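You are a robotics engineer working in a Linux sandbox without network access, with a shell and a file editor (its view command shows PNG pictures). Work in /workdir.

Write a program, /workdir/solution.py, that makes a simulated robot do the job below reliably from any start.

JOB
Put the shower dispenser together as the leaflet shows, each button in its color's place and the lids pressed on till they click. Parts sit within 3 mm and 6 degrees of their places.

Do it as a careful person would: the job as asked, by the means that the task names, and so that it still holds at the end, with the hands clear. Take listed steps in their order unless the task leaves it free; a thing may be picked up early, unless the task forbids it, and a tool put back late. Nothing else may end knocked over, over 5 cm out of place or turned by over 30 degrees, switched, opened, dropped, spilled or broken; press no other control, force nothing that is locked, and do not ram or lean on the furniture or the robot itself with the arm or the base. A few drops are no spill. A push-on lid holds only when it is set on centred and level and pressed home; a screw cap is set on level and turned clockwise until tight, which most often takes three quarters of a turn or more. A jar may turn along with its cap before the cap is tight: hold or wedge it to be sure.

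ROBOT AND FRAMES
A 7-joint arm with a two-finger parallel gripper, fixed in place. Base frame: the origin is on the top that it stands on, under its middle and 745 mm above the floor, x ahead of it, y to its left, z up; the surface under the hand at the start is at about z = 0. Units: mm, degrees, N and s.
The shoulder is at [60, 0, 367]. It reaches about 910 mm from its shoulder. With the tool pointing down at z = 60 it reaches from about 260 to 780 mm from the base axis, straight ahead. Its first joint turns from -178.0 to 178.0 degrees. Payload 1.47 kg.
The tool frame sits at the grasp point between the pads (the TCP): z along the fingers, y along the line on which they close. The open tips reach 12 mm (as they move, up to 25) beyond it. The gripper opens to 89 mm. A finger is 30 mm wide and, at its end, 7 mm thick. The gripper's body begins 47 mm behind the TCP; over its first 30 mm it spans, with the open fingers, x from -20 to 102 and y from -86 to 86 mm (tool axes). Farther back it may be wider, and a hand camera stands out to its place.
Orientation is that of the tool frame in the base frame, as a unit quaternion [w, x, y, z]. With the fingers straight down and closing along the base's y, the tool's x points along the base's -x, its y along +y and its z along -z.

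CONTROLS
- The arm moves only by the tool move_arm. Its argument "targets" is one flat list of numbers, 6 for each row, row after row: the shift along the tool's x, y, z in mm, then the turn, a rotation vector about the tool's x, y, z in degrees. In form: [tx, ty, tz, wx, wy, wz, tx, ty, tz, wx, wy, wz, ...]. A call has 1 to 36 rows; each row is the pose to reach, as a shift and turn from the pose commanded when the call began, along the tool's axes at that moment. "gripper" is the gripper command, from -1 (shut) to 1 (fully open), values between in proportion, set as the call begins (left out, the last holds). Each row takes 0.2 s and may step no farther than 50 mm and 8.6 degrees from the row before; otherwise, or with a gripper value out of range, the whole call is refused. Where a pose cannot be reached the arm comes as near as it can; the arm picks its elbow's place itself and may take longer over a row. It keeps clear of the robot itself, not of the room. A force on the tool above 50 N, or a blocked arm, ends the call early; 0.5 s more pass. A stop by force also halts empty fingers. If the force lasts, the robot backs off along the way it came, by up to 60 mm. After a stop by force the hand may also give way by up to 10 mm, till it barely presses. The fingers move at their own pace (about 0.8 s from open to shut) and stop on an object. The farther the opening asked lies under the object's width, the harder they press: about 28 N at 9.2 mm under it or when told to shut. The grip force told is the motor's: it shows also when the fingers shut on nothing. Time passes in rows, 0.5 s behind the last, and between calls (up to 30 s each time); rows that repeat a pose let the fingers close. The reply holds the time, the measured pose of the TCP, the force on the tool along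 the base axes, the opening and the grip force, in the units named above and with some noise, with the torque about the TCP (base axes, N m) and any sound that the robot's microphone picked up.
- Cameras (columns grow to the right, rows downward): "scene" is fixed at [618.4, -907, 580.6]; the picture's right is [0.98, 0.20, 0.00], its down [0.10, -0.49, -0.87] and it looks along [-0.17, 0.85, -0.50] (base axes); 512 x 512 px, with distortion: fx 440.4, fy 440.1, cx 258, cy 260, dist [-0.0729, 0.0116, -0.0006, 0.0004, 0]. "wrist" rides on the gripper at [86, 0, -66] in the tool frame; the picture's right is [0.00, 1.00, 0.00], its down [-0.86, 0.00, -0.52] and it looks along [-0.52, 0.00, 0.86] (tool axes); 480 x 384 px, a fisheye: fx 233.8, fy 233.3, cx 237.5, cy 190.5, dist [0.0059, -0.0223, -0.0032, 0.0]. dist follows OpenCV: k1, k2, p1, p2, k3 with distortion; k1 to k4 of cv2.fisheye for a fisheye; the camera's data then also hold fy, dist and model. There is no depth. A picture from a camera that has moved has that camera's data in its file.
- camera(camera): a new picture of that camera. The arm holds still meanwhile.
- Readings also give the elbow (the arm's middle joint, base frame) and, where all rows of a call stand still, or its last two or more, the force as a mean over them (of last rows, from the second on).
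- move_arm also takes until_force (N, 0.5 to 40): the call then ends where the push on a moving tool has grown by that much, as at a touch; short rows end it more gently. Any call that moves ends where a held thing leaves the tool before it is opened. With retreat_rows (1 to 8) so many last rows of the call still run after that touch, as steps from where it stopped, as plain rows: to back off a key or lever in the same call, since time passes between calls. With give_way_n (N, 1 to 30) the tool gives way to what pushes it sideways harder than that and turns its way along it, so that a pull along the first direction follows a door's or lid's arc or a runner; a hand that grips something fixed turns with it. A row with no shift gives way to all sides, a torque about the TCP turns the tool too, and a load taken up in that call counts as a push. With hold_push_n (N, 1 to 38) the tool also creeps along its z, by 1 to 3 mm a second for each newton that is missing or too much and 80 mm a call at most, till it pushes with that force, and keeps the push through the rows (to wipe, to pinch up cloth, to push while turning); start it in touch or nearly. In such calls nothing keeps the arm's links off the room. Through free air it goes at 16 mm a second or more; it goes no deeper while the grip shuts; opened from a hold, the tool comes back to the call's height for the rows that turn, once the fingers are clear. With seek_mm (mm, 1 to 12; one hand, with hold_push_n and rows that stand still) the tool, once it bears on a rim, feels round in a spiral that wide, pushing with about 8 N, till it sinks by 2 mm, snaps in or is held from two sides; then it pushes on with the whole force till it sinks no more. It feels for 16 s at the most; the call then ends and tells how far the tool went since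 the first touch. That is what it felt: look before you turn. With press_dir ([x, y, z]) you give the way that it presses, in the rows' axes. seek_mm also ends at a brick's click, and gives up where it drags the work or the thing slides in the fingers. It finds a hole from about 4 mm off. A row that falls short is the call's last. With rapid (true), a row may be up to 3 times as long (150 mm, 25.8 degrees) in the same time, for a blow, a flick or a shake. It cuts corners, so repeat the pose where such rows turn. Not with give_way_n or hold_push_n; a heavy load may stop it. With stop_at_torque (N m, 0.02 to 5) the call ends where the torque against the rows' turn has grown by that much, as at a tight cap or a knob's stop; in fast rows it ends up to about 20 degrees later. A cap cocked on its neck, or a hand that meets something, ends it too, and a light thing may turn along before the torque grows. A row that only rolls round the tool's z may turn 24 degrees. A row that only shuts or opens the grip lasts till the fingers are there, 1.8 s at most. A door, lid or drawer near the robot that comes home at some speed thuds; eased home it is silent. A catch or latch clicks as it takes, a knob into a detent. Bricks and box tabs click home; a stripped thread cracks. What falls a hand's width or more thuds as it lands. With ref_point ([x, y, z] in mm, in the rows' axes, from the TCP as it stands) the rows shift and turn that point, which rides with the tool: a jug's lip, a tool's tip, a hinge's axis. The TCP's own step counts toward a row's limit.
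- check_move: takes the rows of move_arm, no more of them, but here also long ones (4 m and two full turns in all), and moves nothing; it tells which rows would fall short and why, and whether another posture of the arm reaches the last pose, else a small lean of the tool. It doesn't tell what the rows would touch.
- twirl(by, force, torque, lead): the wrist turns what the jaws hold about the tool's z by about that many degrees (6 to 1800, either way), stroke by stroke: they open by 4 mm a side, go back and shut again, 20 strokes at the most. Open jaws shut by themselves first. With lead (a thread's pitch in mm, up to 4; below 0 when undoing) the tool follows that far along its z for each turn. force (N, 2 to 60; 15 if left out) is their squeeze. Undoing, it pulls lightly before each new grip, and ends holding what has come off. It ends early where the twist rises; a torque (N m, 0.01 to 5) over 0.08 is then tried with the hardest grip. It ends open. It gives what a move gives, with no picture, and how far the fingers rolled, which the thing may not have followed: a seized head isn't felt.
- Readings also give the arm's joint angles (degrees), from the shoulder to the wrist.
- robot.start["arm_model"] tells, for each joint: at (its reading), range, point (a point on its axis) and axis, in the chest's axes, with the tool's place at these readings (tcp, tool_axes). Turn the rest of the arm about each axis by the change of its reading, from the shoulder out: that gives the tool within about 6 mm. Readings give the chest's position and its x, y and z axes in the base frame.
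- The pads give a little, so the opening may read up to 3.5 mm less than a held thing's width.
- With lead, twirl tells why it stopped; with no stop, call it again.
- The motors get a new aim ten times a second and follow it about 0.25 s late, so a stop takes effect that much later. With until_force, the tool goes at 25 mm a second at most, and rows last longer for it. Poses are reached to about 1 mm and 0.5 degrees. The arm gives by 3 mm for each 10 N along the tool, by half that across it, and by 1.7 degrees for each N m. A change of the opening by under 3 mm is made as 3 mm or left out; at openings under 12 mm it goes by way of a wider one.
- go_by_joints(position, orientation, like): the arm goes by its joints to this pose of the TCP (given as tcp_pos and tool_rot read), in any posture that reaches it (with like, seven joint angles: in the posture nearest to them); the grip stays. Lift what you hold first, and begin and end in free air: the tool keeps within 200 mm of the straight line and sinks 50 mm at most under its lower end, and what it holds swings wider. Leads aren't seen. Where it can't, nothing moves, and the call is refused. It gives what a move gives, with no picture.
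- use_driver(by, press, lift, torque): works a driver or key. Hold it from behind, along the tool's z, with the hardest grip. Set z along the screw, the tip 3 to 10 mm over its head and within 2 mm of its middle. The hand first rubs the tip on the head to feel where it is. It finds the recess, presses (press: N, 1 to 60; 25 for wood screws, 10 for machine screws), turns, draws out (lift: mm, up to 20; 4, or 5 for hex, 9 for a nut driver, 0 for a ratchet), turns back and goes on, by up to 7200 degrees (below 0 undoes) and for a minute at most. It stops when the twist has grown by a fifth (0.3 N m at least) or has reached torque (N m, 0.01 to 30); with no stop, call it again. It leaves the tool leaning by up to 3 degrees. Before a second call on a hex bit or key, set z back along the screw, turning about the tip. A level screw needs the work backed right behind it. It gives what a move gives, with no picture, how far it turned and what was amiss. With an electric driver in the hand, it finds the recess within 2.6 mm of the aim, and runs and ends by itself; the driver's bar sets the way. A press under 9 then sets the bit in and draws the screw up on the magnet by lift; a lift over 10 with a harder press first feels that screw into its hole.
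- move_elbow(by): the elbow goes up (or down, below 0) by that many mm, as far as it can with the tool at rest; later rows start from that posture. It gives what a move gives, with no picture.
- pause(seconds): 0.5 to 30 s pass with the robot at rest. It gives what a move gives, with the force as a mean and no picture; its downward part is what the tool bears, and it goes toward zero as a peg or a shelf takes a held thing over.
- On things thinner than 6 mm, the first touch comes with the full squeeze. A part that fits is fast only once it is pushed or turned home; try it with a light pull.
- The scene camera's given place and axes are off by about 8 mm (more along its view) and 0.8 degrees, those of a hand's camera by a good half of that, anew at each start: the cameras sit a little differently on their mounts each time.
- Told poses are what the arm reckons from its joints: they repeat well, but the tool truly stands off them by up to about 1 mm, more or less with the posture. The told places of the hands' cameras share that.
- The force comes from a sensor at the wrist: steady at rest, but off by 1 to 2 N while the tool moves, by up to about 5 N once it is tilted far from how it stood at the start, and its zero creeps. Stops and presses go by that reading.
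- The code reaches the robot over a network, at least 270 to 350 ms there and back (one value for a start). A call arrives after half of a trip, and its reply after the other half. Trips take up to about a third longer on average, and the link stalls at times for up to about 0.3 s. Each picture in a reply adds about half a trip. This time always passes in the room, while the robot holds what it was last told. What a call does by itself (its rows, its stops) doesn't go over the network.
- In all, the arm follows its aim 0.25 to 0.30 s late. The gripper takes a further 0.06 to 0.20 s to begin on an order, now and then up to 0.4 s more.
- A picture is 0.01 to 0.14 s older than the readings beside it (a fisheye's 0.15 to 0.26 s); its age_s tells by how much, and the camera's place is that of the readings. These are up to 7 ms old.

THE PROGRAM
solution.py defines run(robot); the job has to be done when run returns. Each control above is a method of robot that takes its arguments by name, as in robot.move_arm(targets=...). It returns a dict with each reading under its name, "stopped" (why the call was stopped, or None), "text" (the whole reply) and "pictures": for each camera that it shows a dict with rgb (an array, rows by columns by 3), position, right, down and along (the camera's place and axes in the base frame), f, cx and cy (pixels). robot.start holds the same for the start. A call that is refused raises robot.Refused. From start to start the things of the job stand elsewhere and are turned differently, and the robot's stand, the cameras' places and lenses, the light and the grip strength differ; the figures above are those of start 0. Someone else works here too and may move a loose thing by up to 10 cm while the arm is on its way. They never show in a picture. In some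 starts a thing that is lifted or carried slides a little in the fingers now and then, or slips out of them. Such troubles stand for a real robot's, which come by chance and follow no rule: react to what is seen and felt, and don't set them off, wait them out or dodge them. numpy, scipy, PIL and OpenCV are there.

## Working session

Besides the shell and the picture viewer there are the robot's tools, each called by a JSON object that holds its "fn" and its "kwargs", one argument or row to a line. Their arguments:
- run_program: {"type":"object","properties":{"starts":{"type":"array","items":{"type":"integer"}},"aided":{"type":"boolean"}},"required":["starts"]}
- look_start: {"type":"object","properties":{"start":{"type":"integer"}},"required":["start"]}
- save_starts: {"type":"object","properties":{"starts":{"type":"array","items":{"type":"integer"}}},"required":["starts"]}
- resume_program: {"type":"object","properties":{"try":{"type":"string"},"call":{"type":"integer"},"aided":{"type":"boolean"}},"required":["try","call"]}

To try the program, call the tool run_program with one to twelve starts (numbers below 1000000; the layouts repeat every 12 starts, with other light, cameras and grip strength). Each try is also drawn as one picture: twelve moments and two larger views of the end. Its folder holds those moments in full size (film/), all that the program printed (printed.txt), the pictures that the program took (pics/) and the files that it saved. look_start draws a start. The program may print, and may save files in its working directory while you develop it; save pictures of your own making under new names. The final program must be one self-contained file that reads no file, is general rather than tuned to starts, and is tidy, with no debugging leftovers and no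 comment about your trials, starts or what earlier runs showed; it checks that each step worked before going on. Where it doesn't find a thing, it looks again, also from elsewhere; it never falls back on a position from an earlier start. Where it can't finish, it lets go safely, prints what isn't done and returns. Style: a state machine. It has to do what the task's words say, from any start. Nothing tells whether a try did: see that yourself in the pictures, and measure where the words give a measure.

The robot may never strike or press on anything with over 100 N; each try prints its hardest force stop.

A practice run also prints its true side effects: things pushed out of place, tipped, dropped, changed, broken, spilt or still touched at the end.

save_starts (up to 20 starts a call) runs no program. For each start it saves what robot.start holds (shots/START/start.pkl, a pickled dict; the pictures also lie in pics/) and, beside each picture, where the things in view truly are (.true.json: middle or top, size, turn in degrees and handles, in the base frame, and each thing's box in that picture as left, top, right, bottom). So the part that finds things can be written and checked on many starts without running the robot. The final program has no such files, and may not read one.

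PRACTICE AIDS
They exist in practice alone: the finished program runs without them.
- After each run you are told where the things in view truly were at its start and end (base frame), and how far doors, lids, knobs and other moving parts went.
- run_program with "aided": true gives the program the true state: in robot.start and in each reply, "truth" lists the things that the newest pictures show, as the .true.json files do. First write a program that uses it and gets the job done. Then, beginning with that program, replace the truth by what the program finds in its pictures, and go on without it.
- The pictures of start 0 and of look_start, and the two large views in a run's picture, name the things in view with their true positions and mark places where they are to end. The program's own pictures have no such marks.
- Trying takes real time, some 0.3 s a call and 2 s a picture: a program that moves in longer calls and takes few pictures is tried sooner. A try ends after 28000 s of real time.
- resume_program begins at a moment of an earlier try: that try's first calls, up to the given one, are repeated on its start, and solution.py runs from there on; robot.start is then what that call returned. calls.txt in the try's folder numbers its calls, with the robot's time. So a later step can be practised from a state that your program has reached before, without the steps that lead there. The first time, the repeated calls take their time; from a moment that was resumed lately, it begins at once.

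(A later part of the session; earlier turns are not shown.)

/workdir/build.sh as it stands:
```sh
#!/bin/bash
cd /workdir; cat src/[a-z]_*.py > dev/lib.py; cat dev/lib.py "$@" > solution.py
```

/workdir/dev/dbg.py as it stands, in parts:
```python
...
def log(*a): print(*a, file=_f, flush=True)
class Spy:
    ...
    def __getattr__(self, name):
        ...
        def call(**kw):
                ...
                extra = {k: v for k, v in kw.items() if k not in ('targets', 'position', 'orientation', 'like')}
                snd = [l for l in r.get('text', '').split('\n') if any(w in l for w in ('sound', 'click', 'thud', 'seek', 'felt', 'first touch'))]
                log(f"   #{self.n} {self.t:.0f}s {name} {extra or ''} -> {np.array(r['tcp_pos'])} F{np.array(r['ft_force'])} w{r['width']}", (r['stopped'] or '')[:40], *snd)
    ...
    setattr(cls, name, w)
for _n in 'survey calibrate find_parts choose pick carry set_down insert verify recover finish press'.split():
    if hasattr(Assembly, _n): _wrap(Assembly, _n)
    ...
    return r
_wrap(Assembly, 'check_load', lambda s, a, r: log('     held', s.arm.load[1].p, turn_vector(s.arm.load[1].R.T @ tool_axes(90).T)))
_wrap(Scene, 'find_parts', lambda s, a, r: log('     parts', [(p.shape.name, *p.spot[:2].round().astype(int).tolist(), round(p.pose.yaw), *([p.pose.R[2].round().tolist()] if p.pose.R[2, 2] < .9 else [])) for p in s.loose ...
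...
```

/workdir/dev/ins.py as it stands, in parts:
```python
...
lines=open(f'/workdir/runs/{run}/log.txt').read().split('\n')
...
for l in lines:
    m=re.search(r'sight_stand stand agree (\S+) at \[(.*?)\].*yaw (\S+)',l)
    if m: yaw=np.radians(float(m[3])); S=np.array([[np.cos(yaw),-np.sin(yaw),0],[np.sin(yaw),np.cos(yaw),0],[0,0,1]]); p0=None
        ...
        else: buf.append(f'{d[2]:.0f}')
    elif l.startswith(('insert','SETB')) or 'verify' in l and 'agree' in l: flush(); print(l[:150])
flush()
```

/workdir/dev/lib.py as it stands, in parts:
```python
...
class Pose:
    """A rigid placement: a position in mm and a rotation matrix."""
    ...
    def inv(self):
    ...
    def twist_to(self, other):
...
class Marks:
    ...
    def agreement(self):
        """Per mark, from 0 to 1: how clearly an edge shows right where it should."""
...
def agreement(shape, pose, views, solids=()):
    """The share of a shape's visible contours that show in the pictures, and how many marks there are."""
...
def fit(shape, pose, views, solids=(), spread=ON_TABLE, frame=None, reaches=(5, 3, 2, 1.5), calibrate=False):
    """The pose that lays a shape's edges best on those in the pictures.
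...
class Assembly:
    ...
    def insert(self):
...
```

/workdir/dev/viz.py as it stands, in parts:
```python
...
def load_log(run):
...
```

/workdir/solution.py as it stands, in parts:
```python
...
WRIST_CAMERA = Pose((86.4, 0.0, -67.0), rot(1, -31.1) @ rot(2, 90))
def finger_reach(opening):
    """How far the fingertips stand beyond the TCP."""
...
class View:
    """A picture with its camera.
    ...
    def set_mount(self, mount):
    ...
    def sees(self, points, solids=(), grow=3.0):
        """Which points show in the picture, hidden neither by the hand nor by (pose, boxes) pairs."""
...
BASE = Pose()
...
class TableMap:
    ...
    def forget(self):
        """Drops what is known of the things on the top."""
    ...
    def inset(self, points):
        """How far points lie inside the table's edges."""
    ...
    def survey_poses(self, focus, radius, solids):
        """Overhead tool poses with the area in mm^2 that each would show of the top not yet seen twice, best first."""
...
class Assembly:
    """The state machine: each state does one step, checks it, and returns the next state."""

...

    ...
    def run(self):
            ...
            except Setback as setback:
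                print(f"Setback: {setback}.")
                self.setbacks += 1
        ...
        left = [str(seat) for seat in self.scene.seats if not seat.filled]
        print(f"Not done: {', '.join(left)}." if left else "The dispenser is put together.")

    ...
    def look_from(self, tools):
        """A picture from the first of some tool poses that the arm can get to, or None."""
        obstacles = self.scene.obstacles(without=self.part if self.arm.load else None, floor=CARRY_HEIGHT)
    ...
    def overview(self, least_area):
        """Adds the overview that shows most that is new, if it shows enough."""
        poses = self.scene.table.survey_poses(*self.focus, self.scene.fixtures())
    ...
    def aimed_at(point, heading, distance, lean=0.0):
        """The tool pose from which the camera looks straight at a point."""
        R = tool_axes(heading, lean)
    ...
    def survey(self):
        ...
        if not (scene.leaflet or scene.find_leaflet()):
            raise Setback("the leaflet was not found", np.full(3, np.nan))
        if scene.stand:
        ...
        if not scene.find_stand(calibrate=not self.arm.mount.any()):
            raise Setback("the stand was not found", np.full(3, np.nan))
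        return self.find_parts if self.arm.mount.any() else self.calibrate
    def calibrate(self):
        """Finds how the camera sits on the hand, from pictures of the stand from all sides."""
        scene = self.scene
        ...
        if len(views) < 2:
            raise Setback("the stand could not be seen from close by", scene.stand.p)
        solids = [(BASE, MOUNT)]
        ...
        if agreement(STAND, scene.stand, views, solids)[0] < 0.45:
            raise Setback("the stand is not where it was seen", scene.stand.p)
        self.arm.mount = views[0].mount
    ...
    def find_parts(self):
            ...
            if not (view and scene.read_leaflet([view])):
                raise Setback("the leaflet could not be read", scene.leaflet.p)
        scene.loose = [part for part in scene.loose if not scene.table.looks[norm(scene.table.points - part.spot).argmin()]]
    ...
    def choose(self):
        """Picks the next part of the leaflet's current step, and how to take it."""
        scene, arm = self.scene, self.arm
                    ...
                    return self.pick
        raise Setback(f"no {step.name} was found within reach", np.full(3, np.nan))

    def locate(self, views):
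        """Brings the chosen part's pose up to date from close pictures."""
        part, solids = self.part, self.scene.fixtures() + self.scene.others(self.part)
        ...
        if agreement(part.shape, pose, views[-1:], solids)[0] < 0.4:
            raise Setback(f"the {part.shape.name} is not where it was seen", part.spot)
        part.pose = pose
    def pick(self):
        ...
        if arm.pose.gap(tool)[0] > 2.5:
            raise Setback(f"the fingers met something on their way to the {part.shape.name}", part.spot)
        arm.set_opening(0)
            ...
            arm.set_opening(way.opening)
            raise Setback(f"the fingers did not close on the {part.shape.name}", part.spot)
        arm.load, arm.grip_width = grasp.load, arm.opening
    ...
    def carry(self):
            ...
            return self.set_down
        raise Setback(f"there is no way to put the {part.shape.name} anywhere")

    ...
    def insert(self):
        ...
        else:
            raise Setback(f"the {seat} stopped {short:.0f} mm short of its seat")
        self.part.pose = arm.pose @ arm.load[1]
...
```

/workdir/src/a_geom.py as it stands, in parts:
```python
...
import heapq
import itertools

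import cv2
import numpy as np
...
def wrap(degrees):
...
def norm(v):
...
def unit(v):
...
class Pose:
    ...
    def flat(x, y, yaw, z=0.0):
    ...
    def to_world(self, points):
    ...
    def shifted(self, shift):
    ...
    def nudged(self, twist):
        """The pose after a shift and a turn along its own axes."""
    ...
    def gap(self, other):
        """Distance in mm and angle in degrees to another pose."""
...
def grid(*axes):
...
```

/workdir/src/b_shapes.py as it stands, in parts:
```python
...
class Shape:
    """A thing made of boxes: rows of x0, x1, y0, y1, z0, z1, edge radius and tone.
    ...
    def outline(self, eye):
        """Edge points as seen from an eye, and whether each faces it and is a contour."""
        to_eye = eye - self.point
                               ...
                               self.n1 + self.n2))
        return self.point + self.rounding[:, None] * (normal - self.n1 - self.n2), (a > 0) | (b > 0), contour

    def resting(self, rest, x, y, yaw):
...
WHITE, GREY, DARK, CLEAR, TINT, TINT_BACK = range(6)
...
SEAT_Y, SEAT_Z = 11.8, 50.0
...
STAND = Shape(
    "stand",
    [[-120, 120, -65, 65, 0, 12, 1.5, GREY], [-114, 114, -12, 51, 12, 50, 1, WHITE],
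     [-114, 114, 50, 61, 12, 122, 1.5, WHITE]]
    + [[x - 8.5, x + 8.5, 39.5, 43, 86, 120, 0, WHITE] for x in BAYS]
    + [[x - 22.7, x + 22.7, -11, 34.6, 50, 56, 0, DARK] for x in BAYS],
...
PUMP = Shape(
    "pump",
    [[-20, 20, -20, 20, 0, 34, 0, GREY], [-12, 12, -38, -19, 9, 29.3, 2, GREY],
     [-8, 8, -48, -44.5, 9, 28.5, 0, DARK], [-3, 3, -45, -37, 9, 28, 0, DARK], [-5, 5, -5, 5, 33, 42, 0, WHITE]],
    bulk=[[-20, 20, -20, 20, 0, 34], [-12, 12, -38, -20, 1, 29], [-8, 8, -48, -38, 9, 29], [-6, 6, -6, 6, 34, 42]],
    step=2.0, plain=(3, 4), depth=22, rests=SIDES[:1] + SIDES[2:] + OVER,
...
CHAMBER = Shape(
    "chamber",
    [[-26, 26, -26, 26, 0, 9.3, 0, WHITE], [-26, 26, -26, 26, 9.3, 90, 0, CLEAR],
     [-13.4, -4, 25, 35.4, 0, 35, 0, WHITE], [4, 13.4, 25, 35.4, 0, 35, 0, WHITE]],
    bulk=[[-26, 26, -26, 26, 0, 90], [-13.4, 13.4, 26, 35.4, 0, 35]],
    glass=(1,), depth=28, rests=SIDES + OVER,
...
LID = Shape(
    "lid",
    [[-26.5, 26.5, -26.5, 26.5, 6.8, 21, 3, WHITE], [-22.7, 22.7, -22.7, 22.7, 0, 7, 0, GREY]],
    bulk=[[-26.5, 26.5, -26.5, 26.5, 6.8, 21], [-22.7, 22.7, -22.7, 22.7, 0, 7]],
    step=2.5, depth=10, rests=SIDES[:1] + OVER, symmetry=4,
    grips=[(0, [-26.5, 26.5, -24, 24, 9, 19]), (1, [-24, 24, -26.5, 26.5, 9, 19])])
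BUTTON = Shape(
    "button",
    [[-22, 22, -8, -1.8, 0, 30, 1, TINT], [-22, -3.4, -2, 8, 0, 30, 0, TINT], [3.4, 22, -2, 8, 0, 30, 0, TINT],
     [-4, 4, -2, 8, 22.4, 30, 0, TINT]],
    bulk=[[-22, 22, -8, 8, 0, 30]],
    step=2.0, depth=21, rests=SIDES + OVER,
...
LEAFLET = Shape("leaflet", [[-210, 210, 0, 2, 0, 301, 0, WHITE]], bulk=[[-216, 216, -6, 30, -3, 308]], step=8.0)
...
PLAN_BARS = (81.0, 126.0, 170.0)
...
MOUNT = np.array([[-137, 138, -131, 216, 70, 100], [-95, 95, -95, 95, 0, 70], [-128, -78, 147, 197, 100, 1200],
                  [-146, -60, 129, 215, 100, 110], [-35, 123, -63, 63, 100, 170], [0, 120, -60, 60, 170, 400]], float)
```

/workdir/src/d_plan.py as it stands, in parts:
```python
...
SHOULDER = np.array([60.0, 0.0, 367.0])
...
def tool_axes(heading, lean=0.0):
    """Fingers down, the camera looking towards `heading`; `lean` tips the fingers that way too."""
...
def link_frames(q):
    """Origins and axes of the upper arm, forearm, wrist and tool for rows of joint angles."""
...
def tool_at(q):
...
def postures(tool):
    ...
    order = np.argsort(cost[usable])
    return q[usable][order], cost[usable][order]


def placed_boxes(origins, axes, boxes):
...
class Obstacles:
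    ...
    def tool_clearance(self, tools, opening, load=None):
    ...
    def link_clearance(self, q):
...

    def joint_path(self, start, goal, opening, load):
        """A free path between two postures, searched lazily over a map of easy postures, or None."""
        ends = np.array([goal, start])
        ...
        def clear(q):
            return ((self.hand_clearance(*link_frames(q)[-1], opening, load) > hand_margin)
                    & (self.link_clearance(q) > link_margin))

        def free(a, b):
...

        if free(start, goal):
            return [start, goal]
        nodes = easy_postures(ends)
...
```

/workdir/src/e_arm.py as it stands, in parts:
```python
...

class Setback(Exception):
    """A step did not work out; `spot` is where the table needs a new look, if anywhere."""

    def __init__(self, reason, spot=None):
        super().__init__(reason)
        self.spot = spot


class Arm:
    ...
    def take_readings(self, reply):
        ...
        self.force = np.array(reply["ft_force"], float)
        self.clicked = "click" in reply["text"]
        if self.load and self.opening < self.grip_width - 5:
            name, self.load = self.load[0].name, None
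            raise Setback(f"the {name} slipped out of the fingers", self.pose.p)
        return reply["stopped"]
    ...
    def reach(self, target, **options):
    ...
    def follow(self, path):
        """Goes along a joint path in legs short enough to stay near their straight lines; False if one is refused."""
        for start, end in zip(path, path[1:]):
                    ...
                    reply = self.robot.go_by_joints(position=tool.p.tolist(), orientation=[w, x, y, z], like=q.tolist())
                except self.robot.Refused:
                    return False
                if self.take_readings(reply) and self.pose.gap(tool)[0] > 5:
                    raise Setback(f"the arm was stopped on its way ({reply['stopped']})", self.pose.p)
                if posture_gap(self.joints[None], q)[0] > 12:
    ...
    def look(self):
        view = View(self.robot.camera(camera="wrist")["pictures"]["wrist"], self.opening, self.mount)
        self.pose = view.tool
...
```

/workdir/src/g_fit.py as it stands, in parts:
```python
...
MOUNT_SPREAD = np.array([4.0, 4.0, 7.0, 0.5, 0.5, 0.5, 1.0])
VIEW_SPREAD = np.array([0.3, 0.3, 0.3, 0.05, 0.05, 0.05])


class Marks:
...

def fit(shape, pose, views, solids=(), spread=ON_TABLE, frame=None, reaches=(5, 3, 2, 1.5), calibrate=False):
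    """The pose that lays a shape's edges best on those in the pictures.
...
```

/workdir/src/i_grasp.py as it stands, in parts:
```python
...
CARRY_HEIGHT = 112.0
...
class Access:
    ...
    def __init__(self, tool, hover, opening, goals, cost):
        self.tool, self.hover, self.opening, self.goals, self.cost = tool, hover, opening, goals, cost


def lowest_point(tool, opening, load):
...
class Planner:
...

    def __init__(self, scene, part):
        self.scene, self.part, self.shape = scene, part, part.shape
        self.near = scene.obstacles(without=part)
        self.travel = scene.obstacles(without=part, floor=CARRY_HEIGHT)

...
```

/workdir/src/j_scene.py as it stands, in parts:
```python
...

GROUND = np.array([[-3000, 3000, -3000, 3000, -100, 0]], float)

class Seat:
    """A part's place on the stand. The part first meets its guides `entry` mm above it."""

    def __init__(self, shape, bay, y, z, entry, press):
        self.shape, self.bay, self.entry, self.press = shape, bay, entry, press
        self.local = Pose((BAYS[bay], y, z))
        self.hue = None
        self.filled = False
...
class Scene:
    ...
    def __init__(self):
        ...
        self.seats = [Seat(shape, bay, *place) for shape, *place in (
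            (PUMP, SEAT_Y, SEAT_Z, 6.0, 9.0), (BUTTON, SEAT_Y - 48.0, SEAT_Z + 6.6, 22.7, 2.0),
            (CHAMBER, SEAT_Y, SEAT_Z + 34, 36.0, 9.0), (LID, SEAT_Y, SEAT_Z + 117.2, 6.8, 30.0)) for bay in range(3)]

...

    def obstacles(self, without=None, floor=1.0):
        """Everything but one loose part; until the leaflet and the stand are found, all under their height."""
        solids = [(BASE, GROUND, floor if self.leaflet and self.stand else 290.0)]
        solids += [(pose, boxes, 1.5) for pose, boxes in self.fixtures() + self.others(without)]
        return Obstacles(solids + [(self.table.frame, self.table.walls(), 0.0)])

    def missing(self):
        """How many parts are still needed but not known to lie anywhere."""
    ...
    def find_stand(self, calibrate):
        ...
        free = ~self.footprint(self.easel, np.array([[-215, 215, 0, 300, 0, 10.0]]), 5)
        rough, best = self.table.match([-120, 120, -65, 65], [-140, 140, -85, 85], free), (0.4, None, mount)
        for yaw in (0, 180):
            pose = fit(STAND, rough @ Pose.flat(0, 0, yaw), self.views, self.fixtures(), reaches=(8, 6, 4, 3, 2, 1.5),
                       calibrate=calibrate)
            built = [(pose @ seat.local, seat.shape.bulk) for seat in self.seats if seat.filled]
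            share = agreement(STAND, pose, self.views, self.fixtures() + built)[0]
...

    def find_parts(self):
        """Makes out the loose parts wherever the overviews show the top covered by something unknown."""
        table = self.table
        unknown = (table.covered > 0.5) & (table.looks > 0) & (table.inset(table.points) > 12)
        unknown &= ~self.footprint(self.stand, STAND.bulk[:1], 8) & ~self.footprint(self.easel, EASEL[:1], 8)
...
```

View /workdir/tmp/a.png

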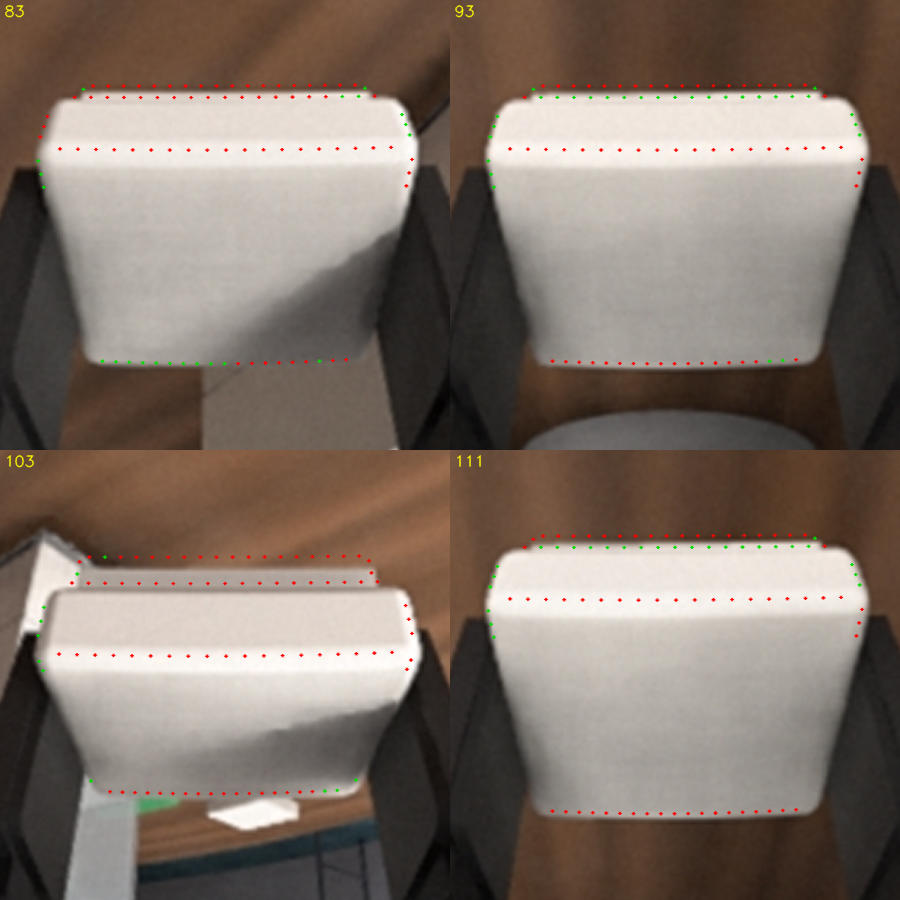

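```bash
cd /workdir && export OMP_NUM_THREADS=1 && python - <<'E'
import re
s=open('src/b_shapes.py').read()
s=s.replace('''        return self.point + self.rounding[:, None] * (normal - self.n1 - self.n2), (a > 0) | (b > 0), contour
''','''        crease = (a > 0) & (b > 0) & (self.rounding < 2)
        return self.point + self.rounding[:, None] * (normal - self.n1 - self.n2), contour | crease, contour
''').replace('"""Edge points as seen from an eye, and whether each faces it and is a contour."""','"""Edge points as seen from an eye, and whether each shows as a line and is a contour."""')
open('src/b_shapes.py','w').write(s)
E
./build.sh; cat > dev/t12.py <<'E'
import sys; sys.path.insert(0,'/workdir/dev')
from viz import *
data=[]
for run in ['019_start1']:
    L=load_log(run)
    for i,e in enumerate(L):
        if e['load'] and e['load'][0]=='lid' and e['where'][0]=='carry' and L[i-1]['where'][0]=='pick':
            v=e['view']; data.append((v,v.tool@Pose(*e['load'][1]),'hand'))
        if e['where'][0]=='pick' and e['part'][0]=='lid' and L[i-1]['where'][0]=='pick':
            data.append((e['view'],Pose(*e['part'][1]),'table'))
def mk(p):
    c,r,zb,zt,h,rp=p
    return Shape('lid',[[-c,c,-c,c,zb,zt,r,WHITE],[-h,h,-h,h,0,zb+.2+rp,rp,GREY]],bulk=LID.bulk,step=2.5)
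def ev(p,show=False):
    sh=mk(p); out=[]
    for v,P,k in data:
        if k=='hand':
            pads=v.tool@Pose((0,0,12)); Q=fit(sh,P,[v],spread=np.array([1,.3,1,.3,1,.3]),frame=pads,reaches=(3,2,1.5))
        else: Q=fit(sh,P,[v],reaches=(3,2,1.5))
        out.append(agreement(sh,Q,[v])[0])
        if show: print(k,round(out[-1],2),(pads.inv()@P).p-(pads.inv()@Q).p if k=='hand' else '',P.twist_to(Q)[3:])
    return np.mean(out)
p=np.array([26.5,3,6.8,21,22.7,0.0]); best=ev(p); print(best)
for it in range(3):
  for k,d in enumerate([.2,.5,.4,.4,.3,.5]):
    for s in (1,-1):
        while True:
            q=p.copy(); q[k]+=s*d
            if q[k]<0: break
            b=ev(q)
            if b>best+.001: p,best=q,b
            else: break
  print(p,best)
ev(p,True)
E
python dev/t12.py
```

```text
0.7309922594870206
[26.7  3.   6.4 21.  21.8  0. ] 0.8538995153815521
[26.5  3.5  6.4 21.4 21.8  0. ] 0.8827934570045637
[26.5  3.5  6.4 21.4 21.8  0. ] 0.8827934570045637
table 0.94  [-0.01 -0.01  0.14]
hand 0.73 [-0.52 -0.19  0.32] [-0.01  0.52 -0.06]
table 0.92  [0.04 0.01 0.08]
hand 0.79 [ 0.5  -0.01  0.64] [-0.48  0.05 -0.06]
table 0.93  [-0.02  0.01  0.05]
hand 0.91 [-0.41 -0.19  0.61] [ 0.87 -0.02 -0.  ]
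table 0.92  [-0.01 -0.   -1.23]
hand 0.84 [-0.93 -0.17 -0.04] [ 0.19  0.07 -0.09]
table 0.83  [-0.   -0.02  0.38]
hand 0.76 [0.78 0.02 0.96] [-0.02 -0.94  0.  ]
table 0.94  [-0.   -0.02  0.01]
hand 0.92 [-1.01 -0.21  0.42] [-0.02  0.82 -0.05]
table 0.94  [-0.01 -0.01 -0.12]
hand 0.9 [-0.46 -0.19  0.72] [0.03 0.85 0.01]
table 0.93  [-0.   -0.02  0.23]
hand 0.92 [-0.2  -0.21  0.01] [-0.02  0.66 -0.08]
table 0.91  [-0.03 -0.   -0.18]
hand 0.75 [-0.29 -0.15  0.18] [-0.49 -0.04 -0.06]
table 0.94  [-0.    0.    0.07]
hand 0.92 [-0.84 -0.33 -0.1 ] [-0.03  0.6  -0.09]
```

```bash
cd /workdir && export OMP_NUM_THREADS=1 && python - <<'E'
def sub(f,a,b):
    s=open(f).read(); assert s.count(a)==1,(f,a,s.count(a)); open(f,'w').write(s.replace(a,b))
sub('src/b_shapes.py','[[-26.5, 26.5, -26.5, 26.5, 6.8, 21, 3, WHITE], [-22.7, 22.7, -22.7, 22.7, 0, 7, 0, GREY]]','[[-26.5, 26.5, -26.5, 26.5, 6.4, 21.4, 3.5, WHITE], [-21.8, 21.8, -21.8, 21.8, 0, 6.6, 0, GREY]]')
sub('src/e_arm.py','''self.clicked = "click" in reply["text"]''','''self.clicked = bool(re.search("heard:.*(snap|click)", reply["text"]))''')
sub('src/a_geom.py','import itertools\n','import itertools\nimport re\n')
sub('src/e_arm.py','''near their straight lines; False if one is refused."""''','''near their straight lines.

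        Returns the posture at which that failed, or None."""''')
sub('src/e_arm.py','''                except self.robot.Refused:
                    return False''','''                except self.robot.Refused:
                    return q''')
sub('src/e_arm.py','''> 12:
                    return False
        return True''','''> 12:
                    return q
        return None''')
sub('src/d_plan.py','''    def joint_path(self, start, goal, opening, load):
        """A free path between two postures, searched lazily over a map of easy postures, or None."""''','''    def joint_path(self, start, goal, opening, load, allowed):
        """A free path through `allowed` postures, searched lazily over a map of easy ones, or None."""''')
sub('src/d_plan.py','''                    & (self.link_clearance(q) > link_margin))''','''                    & (self.link_clearance(q) > link_margin) & allowed(q))''')
sub('src/d_plan.py','''        if free(start, goal):
''','''        if not allowed(ends).all():
            return None
        if free(start, goal):
''')
sub('src/i_grasp.py','''    def __init__(self, scene, part):
        self.scene, self.part, self.shape = scene, part, part.shape
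        self.near = scene.obstacles(without=part)
        self.travel = scene.obstacles(without=part, floor=CARRY_HEIGHT)''','''    def __init__(self, scene, part, margin):
        self.scene, self.part, self.shape = scene, part, part.shape
        self.near = scene.obstacles(part, margin=margin)
        self.travel = scene.obstacles(part, CARRY_HEIGHT, margin)''')
sub('src/j_scene.py','def obstacles(self, without=None, floor=1.0):','def obstacles(self, without=None, floor=1.0, margin=1.5):')
sub('src/j_scene.py','[(pose, boxes, 1.5) for pose','[(pose, boxes, margin) for pose')
sub('src/j_scene.py','''            pose = fit(STAND, rough @ Pose.flat(0, 0, yaw), self.views, self.fixtures(), reaches=(8, 6, 4, 3, 2, 1.5),
                       calibrate=calibrate)
''','''            pose = rough @ Pose.flat(0, 0, yaw)
            for _ in range(2):
                pose = fit(STAND, pose, self.views, self.fixtures(), reaches=WIDE_REACHES, calibrate=calibrate)
''')
sub('src/j_scene.py','(0.4, None, mount)','(0.35, None, mount)')
sub('src/g_fit.py','VIEW_SPREAD = np.array([0.3, 0.3, 0.3, 0.05, 0.05, 0.05])\n','VIEW_SPREAD = np.array([0.3, 0.3, 0.3, 0.05, 0.05, 0.05])\nWIDE_REACHES = (8, 6, 4, 3, 2, 1.5)\n')
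sub('src/g_fit.py','reaches=(5, 3, 2, 1.5), calibrate','reaches=(4, 3, 2, 1.5), calibrate')
sub('src/j_scene.py','''    """A part's place on the stand. The part first meets its guides `entry` mm above it."""

    def __init__(self, shape, bay, y, z, entry, press):
        self.shape, self.bay, self.entry, self.press = shape, bay, entry, press''','''    """A part's place on the stand. The part first meets its guides `entry` mm above it.

    It is pushed home with `press` N at most, and lowered no farther than to `stop` mm above it."""

    def __init__(self, shape, bay, y, z, entry, press, stop):
        self.shape, self.bay, self.entry, self.press, self.stop = shape, bay, entry, press, stop''')
sub('src/j_scene.py','''            (PUMP, SEAT_Y, SEAT_Z, 6.0, 9.0), (BUTTON, SEAT_Y - 48.0, SEAT_Z + 6.6, 22.7, 2.0),
            (CHAMBER, SEAT_Y, SEAT_Z + 34, 36.0, 9.0), (LID, SEAT_Y, SEAT_Z + 117.2, 6.8, 30.0)) for bay in range(3)]''','''            (PUMP, SEAT_Y, SEAT_Z, 6.0, 6.0, -5.0),
            (BUTTON, SEAT_Y - 48.0, SEAT_Z + 6.6, 22.7, 1.5, 3.0),
            (CHAMBER, SEAT_Y, SEAT_Z + 34, 36.0, 8.0, -5.0),
            (LID, SEAT_Y, SEAT_Z + 117.2, 6.8, 26.0, -5.0)) for bay in range(3)]''')
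E
cat > src/k_job.py <<'E'


# ---------------------------------------------------------------- the job

IN_HAND = np.array([1.5, 0.3, 2.5, 0.5, 2.0, 0.3])
ON_STAND = np.array([1.5, 1.5, 2.0, 1.0, 1.0, 2.0])
# Ways in which a part may have slid between the pads, the smallest first.
SLIDES = sorted(grid([0, -4, 4], [0], [0, 4, 8, 12, -4], [0], [0, -10, 10], [0]), key=lambda s: norm(s * [1, 1, 1, 1, 0.5, 1]))
# Offsets on the stand at which a part that does not go in is tried again.
SEARCH = [(0, 0), (0, -1.7), (0, 1.7), (-2, -0.8), (2, -0.8), (0, -3.4), (-2, 1.7), (2, 1.7)]


class Assembly:
    """The state machine: each state does one step, checks it, and returns the next state."""

    MAX_STATES, MAX_SETBACKS = 400, 30

    def __init__(self, robot):
        self.robot, self.arm, self.scene = robot, Arm(robot), Scene()
        self.focus, self.visited = EVERYWHERE, []
        self.part = self.grasp = self.way = self.seat = self.target = self.hover = None
        self.clicked = False

    def run(self):
        state, setbacks = self.begin, 0
        for _ in range(self.MAX_STATES):
            try:
                state = state()
            except (Setback, self.robot.Refused) as setback:
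                print(f"Setback: {setback}.")
                setbacks += 1
                self.focus = getattr(setback, "focus", None) or self.focus
                state = self.recover if setbacks < self.MAX_SETBACKS else None
            if not state:
                break
        self.withdraw()
        left = [str(seat) for seat in self.scene.seats if not seat.filled]
        print(f"Not done: {', '.join(left)}." if left else "The dispenser is put together.")

    # Getting about

    def travel(self, goals, obstacles, opening=0.0):
        """Takes the hand to one of some postures, with a load low over the table if it can; False if there is no way."""
        arm, table, refused = self.arm, self.scene.table, []
        for careful, (goal, _) in itertools.product((True, False) if arm.load else (False,), goals):
            ends = np.array([arm.pose.p, tool_at(goal).p])

            def allowed(q):
                tcp = link_frames(q)[-1][0]
                safe = (tcp[:, 2] < ends[:, 2].max() + 130) & (table.inset(tcp) > min(table.inset(ends).min() - 10, 80))
                return np.all([safe | (not careful)] + [np.abs(q - bad).max(1) > 10 for bad in refused], 0)

            for _ in range(3):
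                path = obstacles.joint_path(arm.joints, goal, max(arm.opening, opening), arm.load, allowed)
                if not path:
                    break
                failed = arm.follow(path)
                if failed is None:
                    return True
                refused.append(failed)
        return False

    def look_from(self, tools):
        """A picture from the first of some tool poses that the arm can get to, or None."""
        obstacles = self.scene.obstacles(floor=CARRY_HEIGHT)
        for tool in tools:
            if obstacles.tool_clearance([tool], self.arm.opening) > 15:
                goals = [goal for goal in obstacles.reach(tool) if goal[1] < 8]
                if self.travel(goals[:3], obstacles):
                    return self.arm.look()
        return None

    def overview(self, least_area):
        """Adds the overview that shows most that is new, if it shows enough."""
        poses = self.scene.table.survey_poses(*self.focus, self.scene.fixtures())
        view = self.look_from(tool for area, tool in poses if area > least_area
                              and all(norm(tool.p - place) > 90 for place in self.visited))
        if view:
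            self.visited.append(view.tool.p)
            self.scene.add(view)
        return view

    @staticmethod
    def aimed_at(point, heading, distance, lean=0.0):
        """The tool pose from which the camera looks straight at a point."""
        R = tool_axes(heading, lean)
        return Pose(point - R @ (WRIST_CAMERA.p + distance * WRIST_CAMERA.R[:, 2]), R)

    def stand_views(self, turn_by, distance, point=(0, 10, 60)):
        stand = self.scene.stand
        return [self.aimed_at(stand.to_world(point), stand.yaw + 90 + turn_by + aside, distance + more, lean)
                for more in (0, 60) for aside, lean in itertools.product((0, 20, -20), (0, -20))]

    def release(self, opening):
        self.arm.load = None
        self.arm.set_opening(opening)
        self.back_out()

    def back_out(self):
        """Draws the hand straight out to the height it came in from."""
        if self.hover:
            self.arm.move(Pose(self.hover.p + (self.arm.pose.p - self.way.tool.p) * [1, 1, 0] * self.way.upright, self.arm.pose.R))
            self.hover = None

    def withdraw(self):
        """Sets down what is still held and leaves the hand clear."""
        arm = self.arm
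        try:
            self.back_out()
            if arm.load:
                try:
                    self.put_aside()()
                except Setback:
                    pass
            if arm.load:
                arm.move(arm.pose.shifted(-arm.pose.p[2] * Z), step=8, until_force=4)
                arm.load = None
                arm.set_opening(self.grasp.width + 12)
            arm.move(arm.pose.shifted(max(290 - arm.pose.p[2], 0) * Z))
        except (Setback, self.robot.Refused) as setback:
            print(f"Setback: {setback}.")

    # States that look

    def begin(self):
        pictures, arm = self.robot.start["pictures"], self.arm
        self.scene.table.add(View(pictures["scene"]), self.scene.fixtures())
        self.scene.add(View(pictures["wrist"], arm.opening))
        arm.move(arm.pose.shifted(max(360 - arm.pose.p[2], 0) * Z), opening=Arm.WIDE)
        return self.survey

    def survey(self):
        scene = self.scene
        while self.overview(40000 if self.focus is EVERYWHERE else 8000):
            pass
        if not (scene.leaflet or scene.find_leaflet()):
            raise Setback("the leaflet was not found", EVERYWHERE)
        if not (scene.stand and scene.stand_unmoved()) and not scene.find_stand(calibrate=not self.arm.mount.any()):
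            raise Setback("the stand was not found", EVERYWHERE)
        return self.find_parts if self.arm.mount.any() else self.calibrate

    def calibrate(self):
        """Finds how the camera sits on the hand, from pictures of the stand from all sides."""
        scene = self.scene
        facing = wrap(np.degrees(np.arctan2(*(scene.stand.p - SHOULDER)[1::-1])) - scene.stand.yaw - 90)
        turns = sorted((0, 90, 180, 270), key=lambda turn_by: (turn_by - facing) % 360)
        views = [view for turn_by in turns if (view := self.look_from(self.stand_views(turn_by, 230)))]
        for view in views:
            view.set_mount(scene.views[0].mount)
        if len(views) < 2:
            raise Setback("the stand could not be seen from close by", EVERYWHERE)
        stand, solids = scene.stand, [(BASE, MOUNT)]
        for reaches in (WIDE_REACHES, WIDE_REACHES, (3, 2, 1.5, 1.5)):
            stand = fit(STAND, stand, views + scene.views, solids, reaches=reaches, calibrate=True)
        if agreement(STAND, stand, views, solids)[0] < 0.45:
            raise Setback("the stand is not where it was seen", EVERYWHERE)
        self.arm.mount, scene.stand = views[0].mount, stand
        scene.views += views
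        scene.redraw(self.arm.mount)
        scene.leaflet = fit(LEAFLET, scene.leaflet, scene.views, solids + [(stand, STAND.bulk)])
        return self.find_parts

    def find_parts(self):
        scene = self.scene
        if not any(seat.hue is not None for seat in scene.seats) and not scene.read_leaflet(scene.views):
            plan = scene.leaflet.to_world([PLAN_BARS[1], 0, 45])
            view = self.look_from(self.aimed_at(plan, scene.easel.yaw + 90 + aside, distance)
                                  for distance in (300, 380) for aside in (0, 30, -30))
            if not (view and scene.read_leaflet([view])):
                raise Setback("the leaflet could not be read", EVERYWHERE)
        scene.find_parts(*self.focus)
        if scene.missing() and self.focus is not EVERYWHERE:
            self.focus = EVERYWHERE
            return self.survey
        while scene.missing() and self.overview(1500):
            scene.find_parts(*self.focus)
        self.focus = None
        return self.choose

    # States that work

    def choose(self):
        """Picks the next part of the leaflet's current step, and how to take it."""
        scene = self.scene
        step = next((seat.shape for seat in scene.seats if not seat.filled), None)
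        if step is None:
            return self.inspect
        parts = [part for part in scene.loose if part.shape is step]
        for part in sorted(parts, key=lambda part: (part is not self.part, norm(part.spot - scene.stand.p))):
            planner = Planner(scene, part, margin=1.5)
            for _, grasp, way, seat in planner.plans(scene.seats_for(part))[:6]:
                if self.travel(way.goals[:4], planner.travel, way.opening):
                    self.part, self.grasp, self.way, self.seat = part, grasp, way, seat
                    return self.pick
        raise Setback(f"no {step.name} was found within reach", EVERYWHERE)

    def locate(self, views):
        """Brings the chosen part's pose up to date from close pictures."""
        part, solids = self.part, self.scene.fixtures() + self.scene.others(self.part)
        pose = fit(part.shape, part.pose, views, solids)
        if agreement(part.shape, pose, views[-1:], solids)[0] < 0.4:
            raise Setback(f"the {part.shape.name} is not where it was seen", around(part.spot))
        part.pose = pose

    def pick(self):
        arm, part, grasp, way = self.arm, self.part, self.grasp, self.way
        arm.move(way.hover, opening=way.opening, settle=3)
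        self.hover = way.hover
        views = [arm.look()]
        self.locate(views)
        out = way.hover.p - way.tool.p
        out *= (part.shape.depth + 14) / out[2]
        arm.reach((part.pose @ grasp.tool).shifted(out))
        views.append(arm.look())
        self.locate(views)
        tool = part.pose @ grasp.tool
        arm.move(tool.shifted(out * 0.8), settle=0)
        arm.move(tool, step=5, until_force=7)
        if arm.pose.gap(tool)[0] > 2.5:
            raise Setback(f"the fingers met something on their way to the {part.shape.name}", around(part.spot))
        arm.set_opening(0)
        if not -4 < arm.opening - grasp.width < 2:
            arm.set_opening(way.opening)
            raise Setback(f"the fingers did not close on the {part.shape.name}", around(part.spot))
        arm.load, arm.grip_width = grasp.load, arm.opening
        self.scene.loose.remove(part)
        self.back_out()
        return self.carry

    def check_load(self, view):
        """Finds in a picture how the held part sits in the fingers, and returns that grasp; None if it is unclear."""
        shape, held = self.grasp.load
        pads, best = view.tool @ Pose((0, 0, 12)), (0.0, None)
        for slide in SLIDES:
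            start = pads.nudged(slide) @ pads.inv() @ view.tool @ held
            pose = fit(shape, start, [view], spread=IN_HAND, frame=pads, reaches=(3, 2, 1.5))
            merit = agreement(shape, pose, [view])[0] - 0.1 * slide.any()
            best = max(best, (merit, pose), key=lambda trial: trial[0])
            if best[0] > 0.6:
                break
        if best[0] < 0.3:
            return None
        grasp = Grasp(shape, best[1].inv() @ view.tool, self.grasp.width)
        self.arm.load = grasp.load
        return grasp

    def carry(self):
        """Takes the held part over its seat, if this grasp serves for that."""
        grasp = self.check_load(self.arm.look())
        planner = Planner(self.scene, self.part, margin=0.0)
        seating = grasp and self.seat and planner.seating(grasp, self.seat)
        if seating and self.travel(seating[1].goals, planner.travel):
            self.target, self.way = seating
            return self.insert
        return self.put_aside

    def put_aside(self):
        """Takes the held part over a clearing, turned so that it can be taken up in a better grasp."""
        arm, scene, part = self.arm, self.scene, self.part
        grasp = Grasp(part.shape, arm.load[1].inv(), self.grasp.width)
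        planner = Planner(scene, part, margin=1.5)
        for seats in (scene.seats_for(part), []):
            staging = planner.staging(grasp, seats)
            if staging and self.travel(staging[2].goals, planner.travel):
                _, self.target, self.way = staging
                return self.set_down
        raise Setback(f"there is no way to put the {part.shape.name} anywhere")

    def set_down(self):
        arm, way = self.arm, self.way
        self.hover = way.hover
        self.check_load(arm.look())
        tool = self.target @ arm.load[1].inv()
        out = way.hover.p - way.tool.p
        arm.reach(tool.shifted(out * 15 / out[2]))
        arm.move(tool.shifted(-3 * Z), step=2, until_force=4)
        self.part.pose = Pose((arm.pose @ arm.load[1]).p * [1, 1, 0] + self.target.p * Z, self.target.R)
        self.scene.loose.append(self.part)
        self.release(way.opening)
        return self.recover if self.focus else self.choose

    def sight_seat(self, local):
        """Takes a picture and returns where a place on the stand is and the tool pose that puts the held part there."""
        scene, view = self.scene, self.arm.look()
        grasp = self.check_load(view)
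        if not grasp:
            raise Setback(f"it is unclear how the {self.part.shape.name} sits in the fingers")
        solids = [(BASE, MOUNT), *scene.built(), (view.tool @ grasp.load[1], grasp.shape.bulk)]
        stand = fit(STAND, scene.stand, [view], solids, spread=np.array([2, 2, 0.4, 0.1, 0.1, 0.6]))
        if agreement(STAND, stand, [view], solids)[0] < 0.35:
            raise Setback("the stand is not where it was seen", around(scene.stand.p))
        return stand @ local, stand @ local @ grasp.tool

    def lower(self, bottom):
        """Lowers the held part in short steps, yielding to side forces, until it bears, clicks or is low enough."""
        arm, seat = self.arm, self.seat
        rest, push = arm.force, np.zeros(3)
        for _ in range(45):
            height = arm.pose.p[2] - bottom
            if arm.clicked or height < seat.stop + 0.5 or push[2] > (seat.press if height < 4 else min(seat.press, 8)):
                break
            side = push * [1, 1, 0]
            excess = norm(side) - 0.8 - 0.3 * push[2]
            sliding = 6 < height < seat.entry - 5 and push[2] < 1
            down = min(4.0 if sliding else 1.5, height - seat.stop)
            arm.shift(unit(side) * (excess > 0) * min(0.3 + 0.15 * excess, 0.8) - down * Z)
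            push = arm.force - rest
        return arm.pose.p[2] - bottom

    def insert(self):
        arm, scene, seat = self.arm, self.scene, self.seat
        self.hover = self.way.hover
        local = scene.stand.inv() @ self.target
        arm.reach(self.sight_seat(local)[1].shifted((seat.entry + 12) * Z))
        self.target, _ = self.sight_seat(local)
        start = self.target.p + (seat.entry + 3) * Z
        for offset in SEARCH:
            for _ in range(2):
                arm.shift(start + scene.stand.R @ [*offset, 0] - (arm.pose @ arm.load[1]).p)
            short = self.lower(arm.pose.p[2] - (arm.pose @ arm.load[1]).p[2] + self.target.p[2])
            if arm.clicked or short < max(seat.stop + 1.5, 3):
                break
            arm.shift((seat.entry + 5 - short) * Z)
        else:
            raise Setback(f"the {seat} stopped {short:.0f} mm short of its seat")
        self.clicked = arm.clicked
        arm.shift(max(arm.force[2] - 1.5, 0) * 0.3 * Z)
        self.release(self.way.opening)
        return self.verify

    def verify(self):
        """Checks that the part sits in its place, with a second look from elsewhere if in doubt."""
        seat = self.seat
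        if not self.scene.seated(seat, self.arm.look()):
            view = self.look_from(self.stand_views(0, 200, seat.local.p))
            if not (view and self.scene.seated(seat, view)):
                raise Setback(f"the {seat} does not sit in its place", around(self.scene.stand.p))
        seat.filled = True
        return self.press if seat.shape is LID and not self.clicked else self.choose

    def press(self):
        """Presses a lid that has not clicked yet home with the shut fingertips."""
        arm, seat = self.arm, self.seat
        top = self.target.to_world([0, 0, 21]) + finger_reach(0) * Z
        obstacles = self.scene.obstacles(floor=CARRY_HEIGHT)
        arm.set_opening(0)
        tools = [Pose(top + 30 * Z, tool_axes(self.scene.stand.yaw + turn_by)) for turn_by in (90, 0, 180, 270)]
        if any(self.travel(obstacles.reach(tool), obstacles) for tool in tools):
            above = Pose(top + 30 * Z, arm.pose.R)
            arm.reach(above.shifted(-20 * Z))
            arm.move(above.shifted(-45 * Z), step=1, until_force=35)
            self.clicked = arm.clicked
            arm.move(above.shifted(30 * Z), opening=Arm.WIDE)
        if not self.clicked:
            seat.filled = False
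            raise Setback(f"the {seat} did not click", around(self.scene.stand.p))
        return self.verify

    def inspect(self):
        """Looks the whole dispenser over."""
        scene = self.scene
        for turn_by in (0, 60, -60):
            view = self.look_from(self.stand_views(turn_by, 230, (0, -10, 110)))
            if view:
                [scene.seated(seat, view) for seat in scene.seats]
        return None

    def recover(self):
        """Draws the hand out, frees it, and has the table looked at again where the setback asks for that."""
        arm, scene = self.arm, self.scene
        self.back_out()
        if arm.load:
            return self.put_aside
        if not self.focus:
            return self.choose
        arm.set_opening(Arm.WIDE)
        self.visited, scene.views = [], []
        scene.table.forget()
        scene.add(arm.look())
        return self.survey


def run(robot):
    Assembly(robot).run()
E
python - <<'E'
def sub(f,a,b):
    s=open(f).read(); assert s.count(a)==1,(f,a,s.count(a)); open(f,'w').write(s.replace(a,b))
sub('src/e_arm.py','''class Setback(Exception):
    """A step did not work out; `spot` is where the table needs a new look, if anywhere."""

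    def __init__(self, reason, spot=None):
        super().__init__(reason)
        self.spot = spot
''','''EVERYWHERE = np.zeros(3), np.inf


def around(point):
    return point * [1, 1, 0], 220.0


class Setback(Exception):
    """A step did not work out; `focus` is the centre and radius of what needs a new look, if anything."""

    def __init__(self, reason, focus=None):
        super().__init__(reason)
        self.focus = focus
''')
s=open('src/e_arm.py').read().replace('", self.pose.p)','", around(self.pose.p))'); open('src/e_arm.py','w').write(s)
sub('src/i_grasp.py','''self.tool, self.hover, self.opening, self.goals, self.cost = tool, hover, opening, goals, cost
''','''self.tool, self.hover, self.opening, self.goals, self.cost = tool, hover, opening, goals, cost
        self.upright = norm(hover.p[:2] - tool.p[:2]) < 1
''')
sub('src/j_scene.py','''    def missing(self):''','''    def seats_for(self, part):
        return [seat for seat in self.seats if not seat.filled and seat.takes(part, self.seats)]

    def stand_unmoved(self):
        views = [view for view in self.views if view.sees(self.stand.to_world(STAND.corners)).mean() > 0.6]
        return not views or agreement(STAND, self.stand, views, self.built())[0] > 0.4

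    def seated(self, seat, view):
        """Whether a picture shows a part sitting in a seat."""
        target = self.stand @ seat.local
        solids = [(self.stand, STAND.opaque[:3])] + [(self.stand @ other.local, other.shape.opaque) for other in self.seats
                                                     if other.filled and other is not seat]
        pose = fit(seat.shape, target, [view], solids, spread=ON_STAND, frame=target)
        distance, angle = target.gap(pose)
        return agreement(seat.shape, pose, [view], solids)[0] > 0.42 and distance < 4 and angle < 5

    def missing(self):''')
sub('src/j_scene.py','''    def find_parts(self):
        """Makes out the loose parts wherever the overviews show the top covered by something unknown."""
        table = self.table
''','''    def find_parts(self, focus, radius):
        """Makes out the loose parts anew around a focus, and wherever else the top is covered by something unknown."""
        table = self.table
        cells = [norm(table.points - part.spot).argmin() for part in self.loose]
        self.loose = [part for part, cell in zip(self.loose, cells) if not table.looks[cell]
                      or table.covered[cell] > 0.5 and (norm(part.spot - focus) > radius or table.looks[cell] < 2)]
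''')
sub('src/j_scene.py','GROUND = np','ON_STAND = np.array([1.5, 1.5, 2.0, 1.0, 1.0, 2.0])\nGROUND = np')
sub('src/k_job.py','ON_STAND = np.array([1.5, 1.5, 2.0, 1.0, 1.0, 2.0])\n','')
s=open('dev/dbg.py').read()
s=s.replace("('sound', 'click', 'thud', 'seek', 'felt', 'first touch')","('heard',)").replace("recover finish press'","recover put_aside press inspect withdraw'")
s=s.replace("log('     held', s.arm.load[1].p,","log('     held', bool(r), s.arm.load[1].p,")
open('dev/dbg.py','w').write(s)
s=open('dev/ins.py').read().replace('sight_stand','sight_seat').replace("'verify' in l and","'seated' in l and"); open('dev/ins.py','w').write(s)
E
./build.sh dev/dbg.py; python -m pyflakes solution.py 2>/dev/null | head; python -c "import solution"
```

```text
(no output)
```

```bash
cd /workdir && rm -f log.txt
```

```text
(no output)
```

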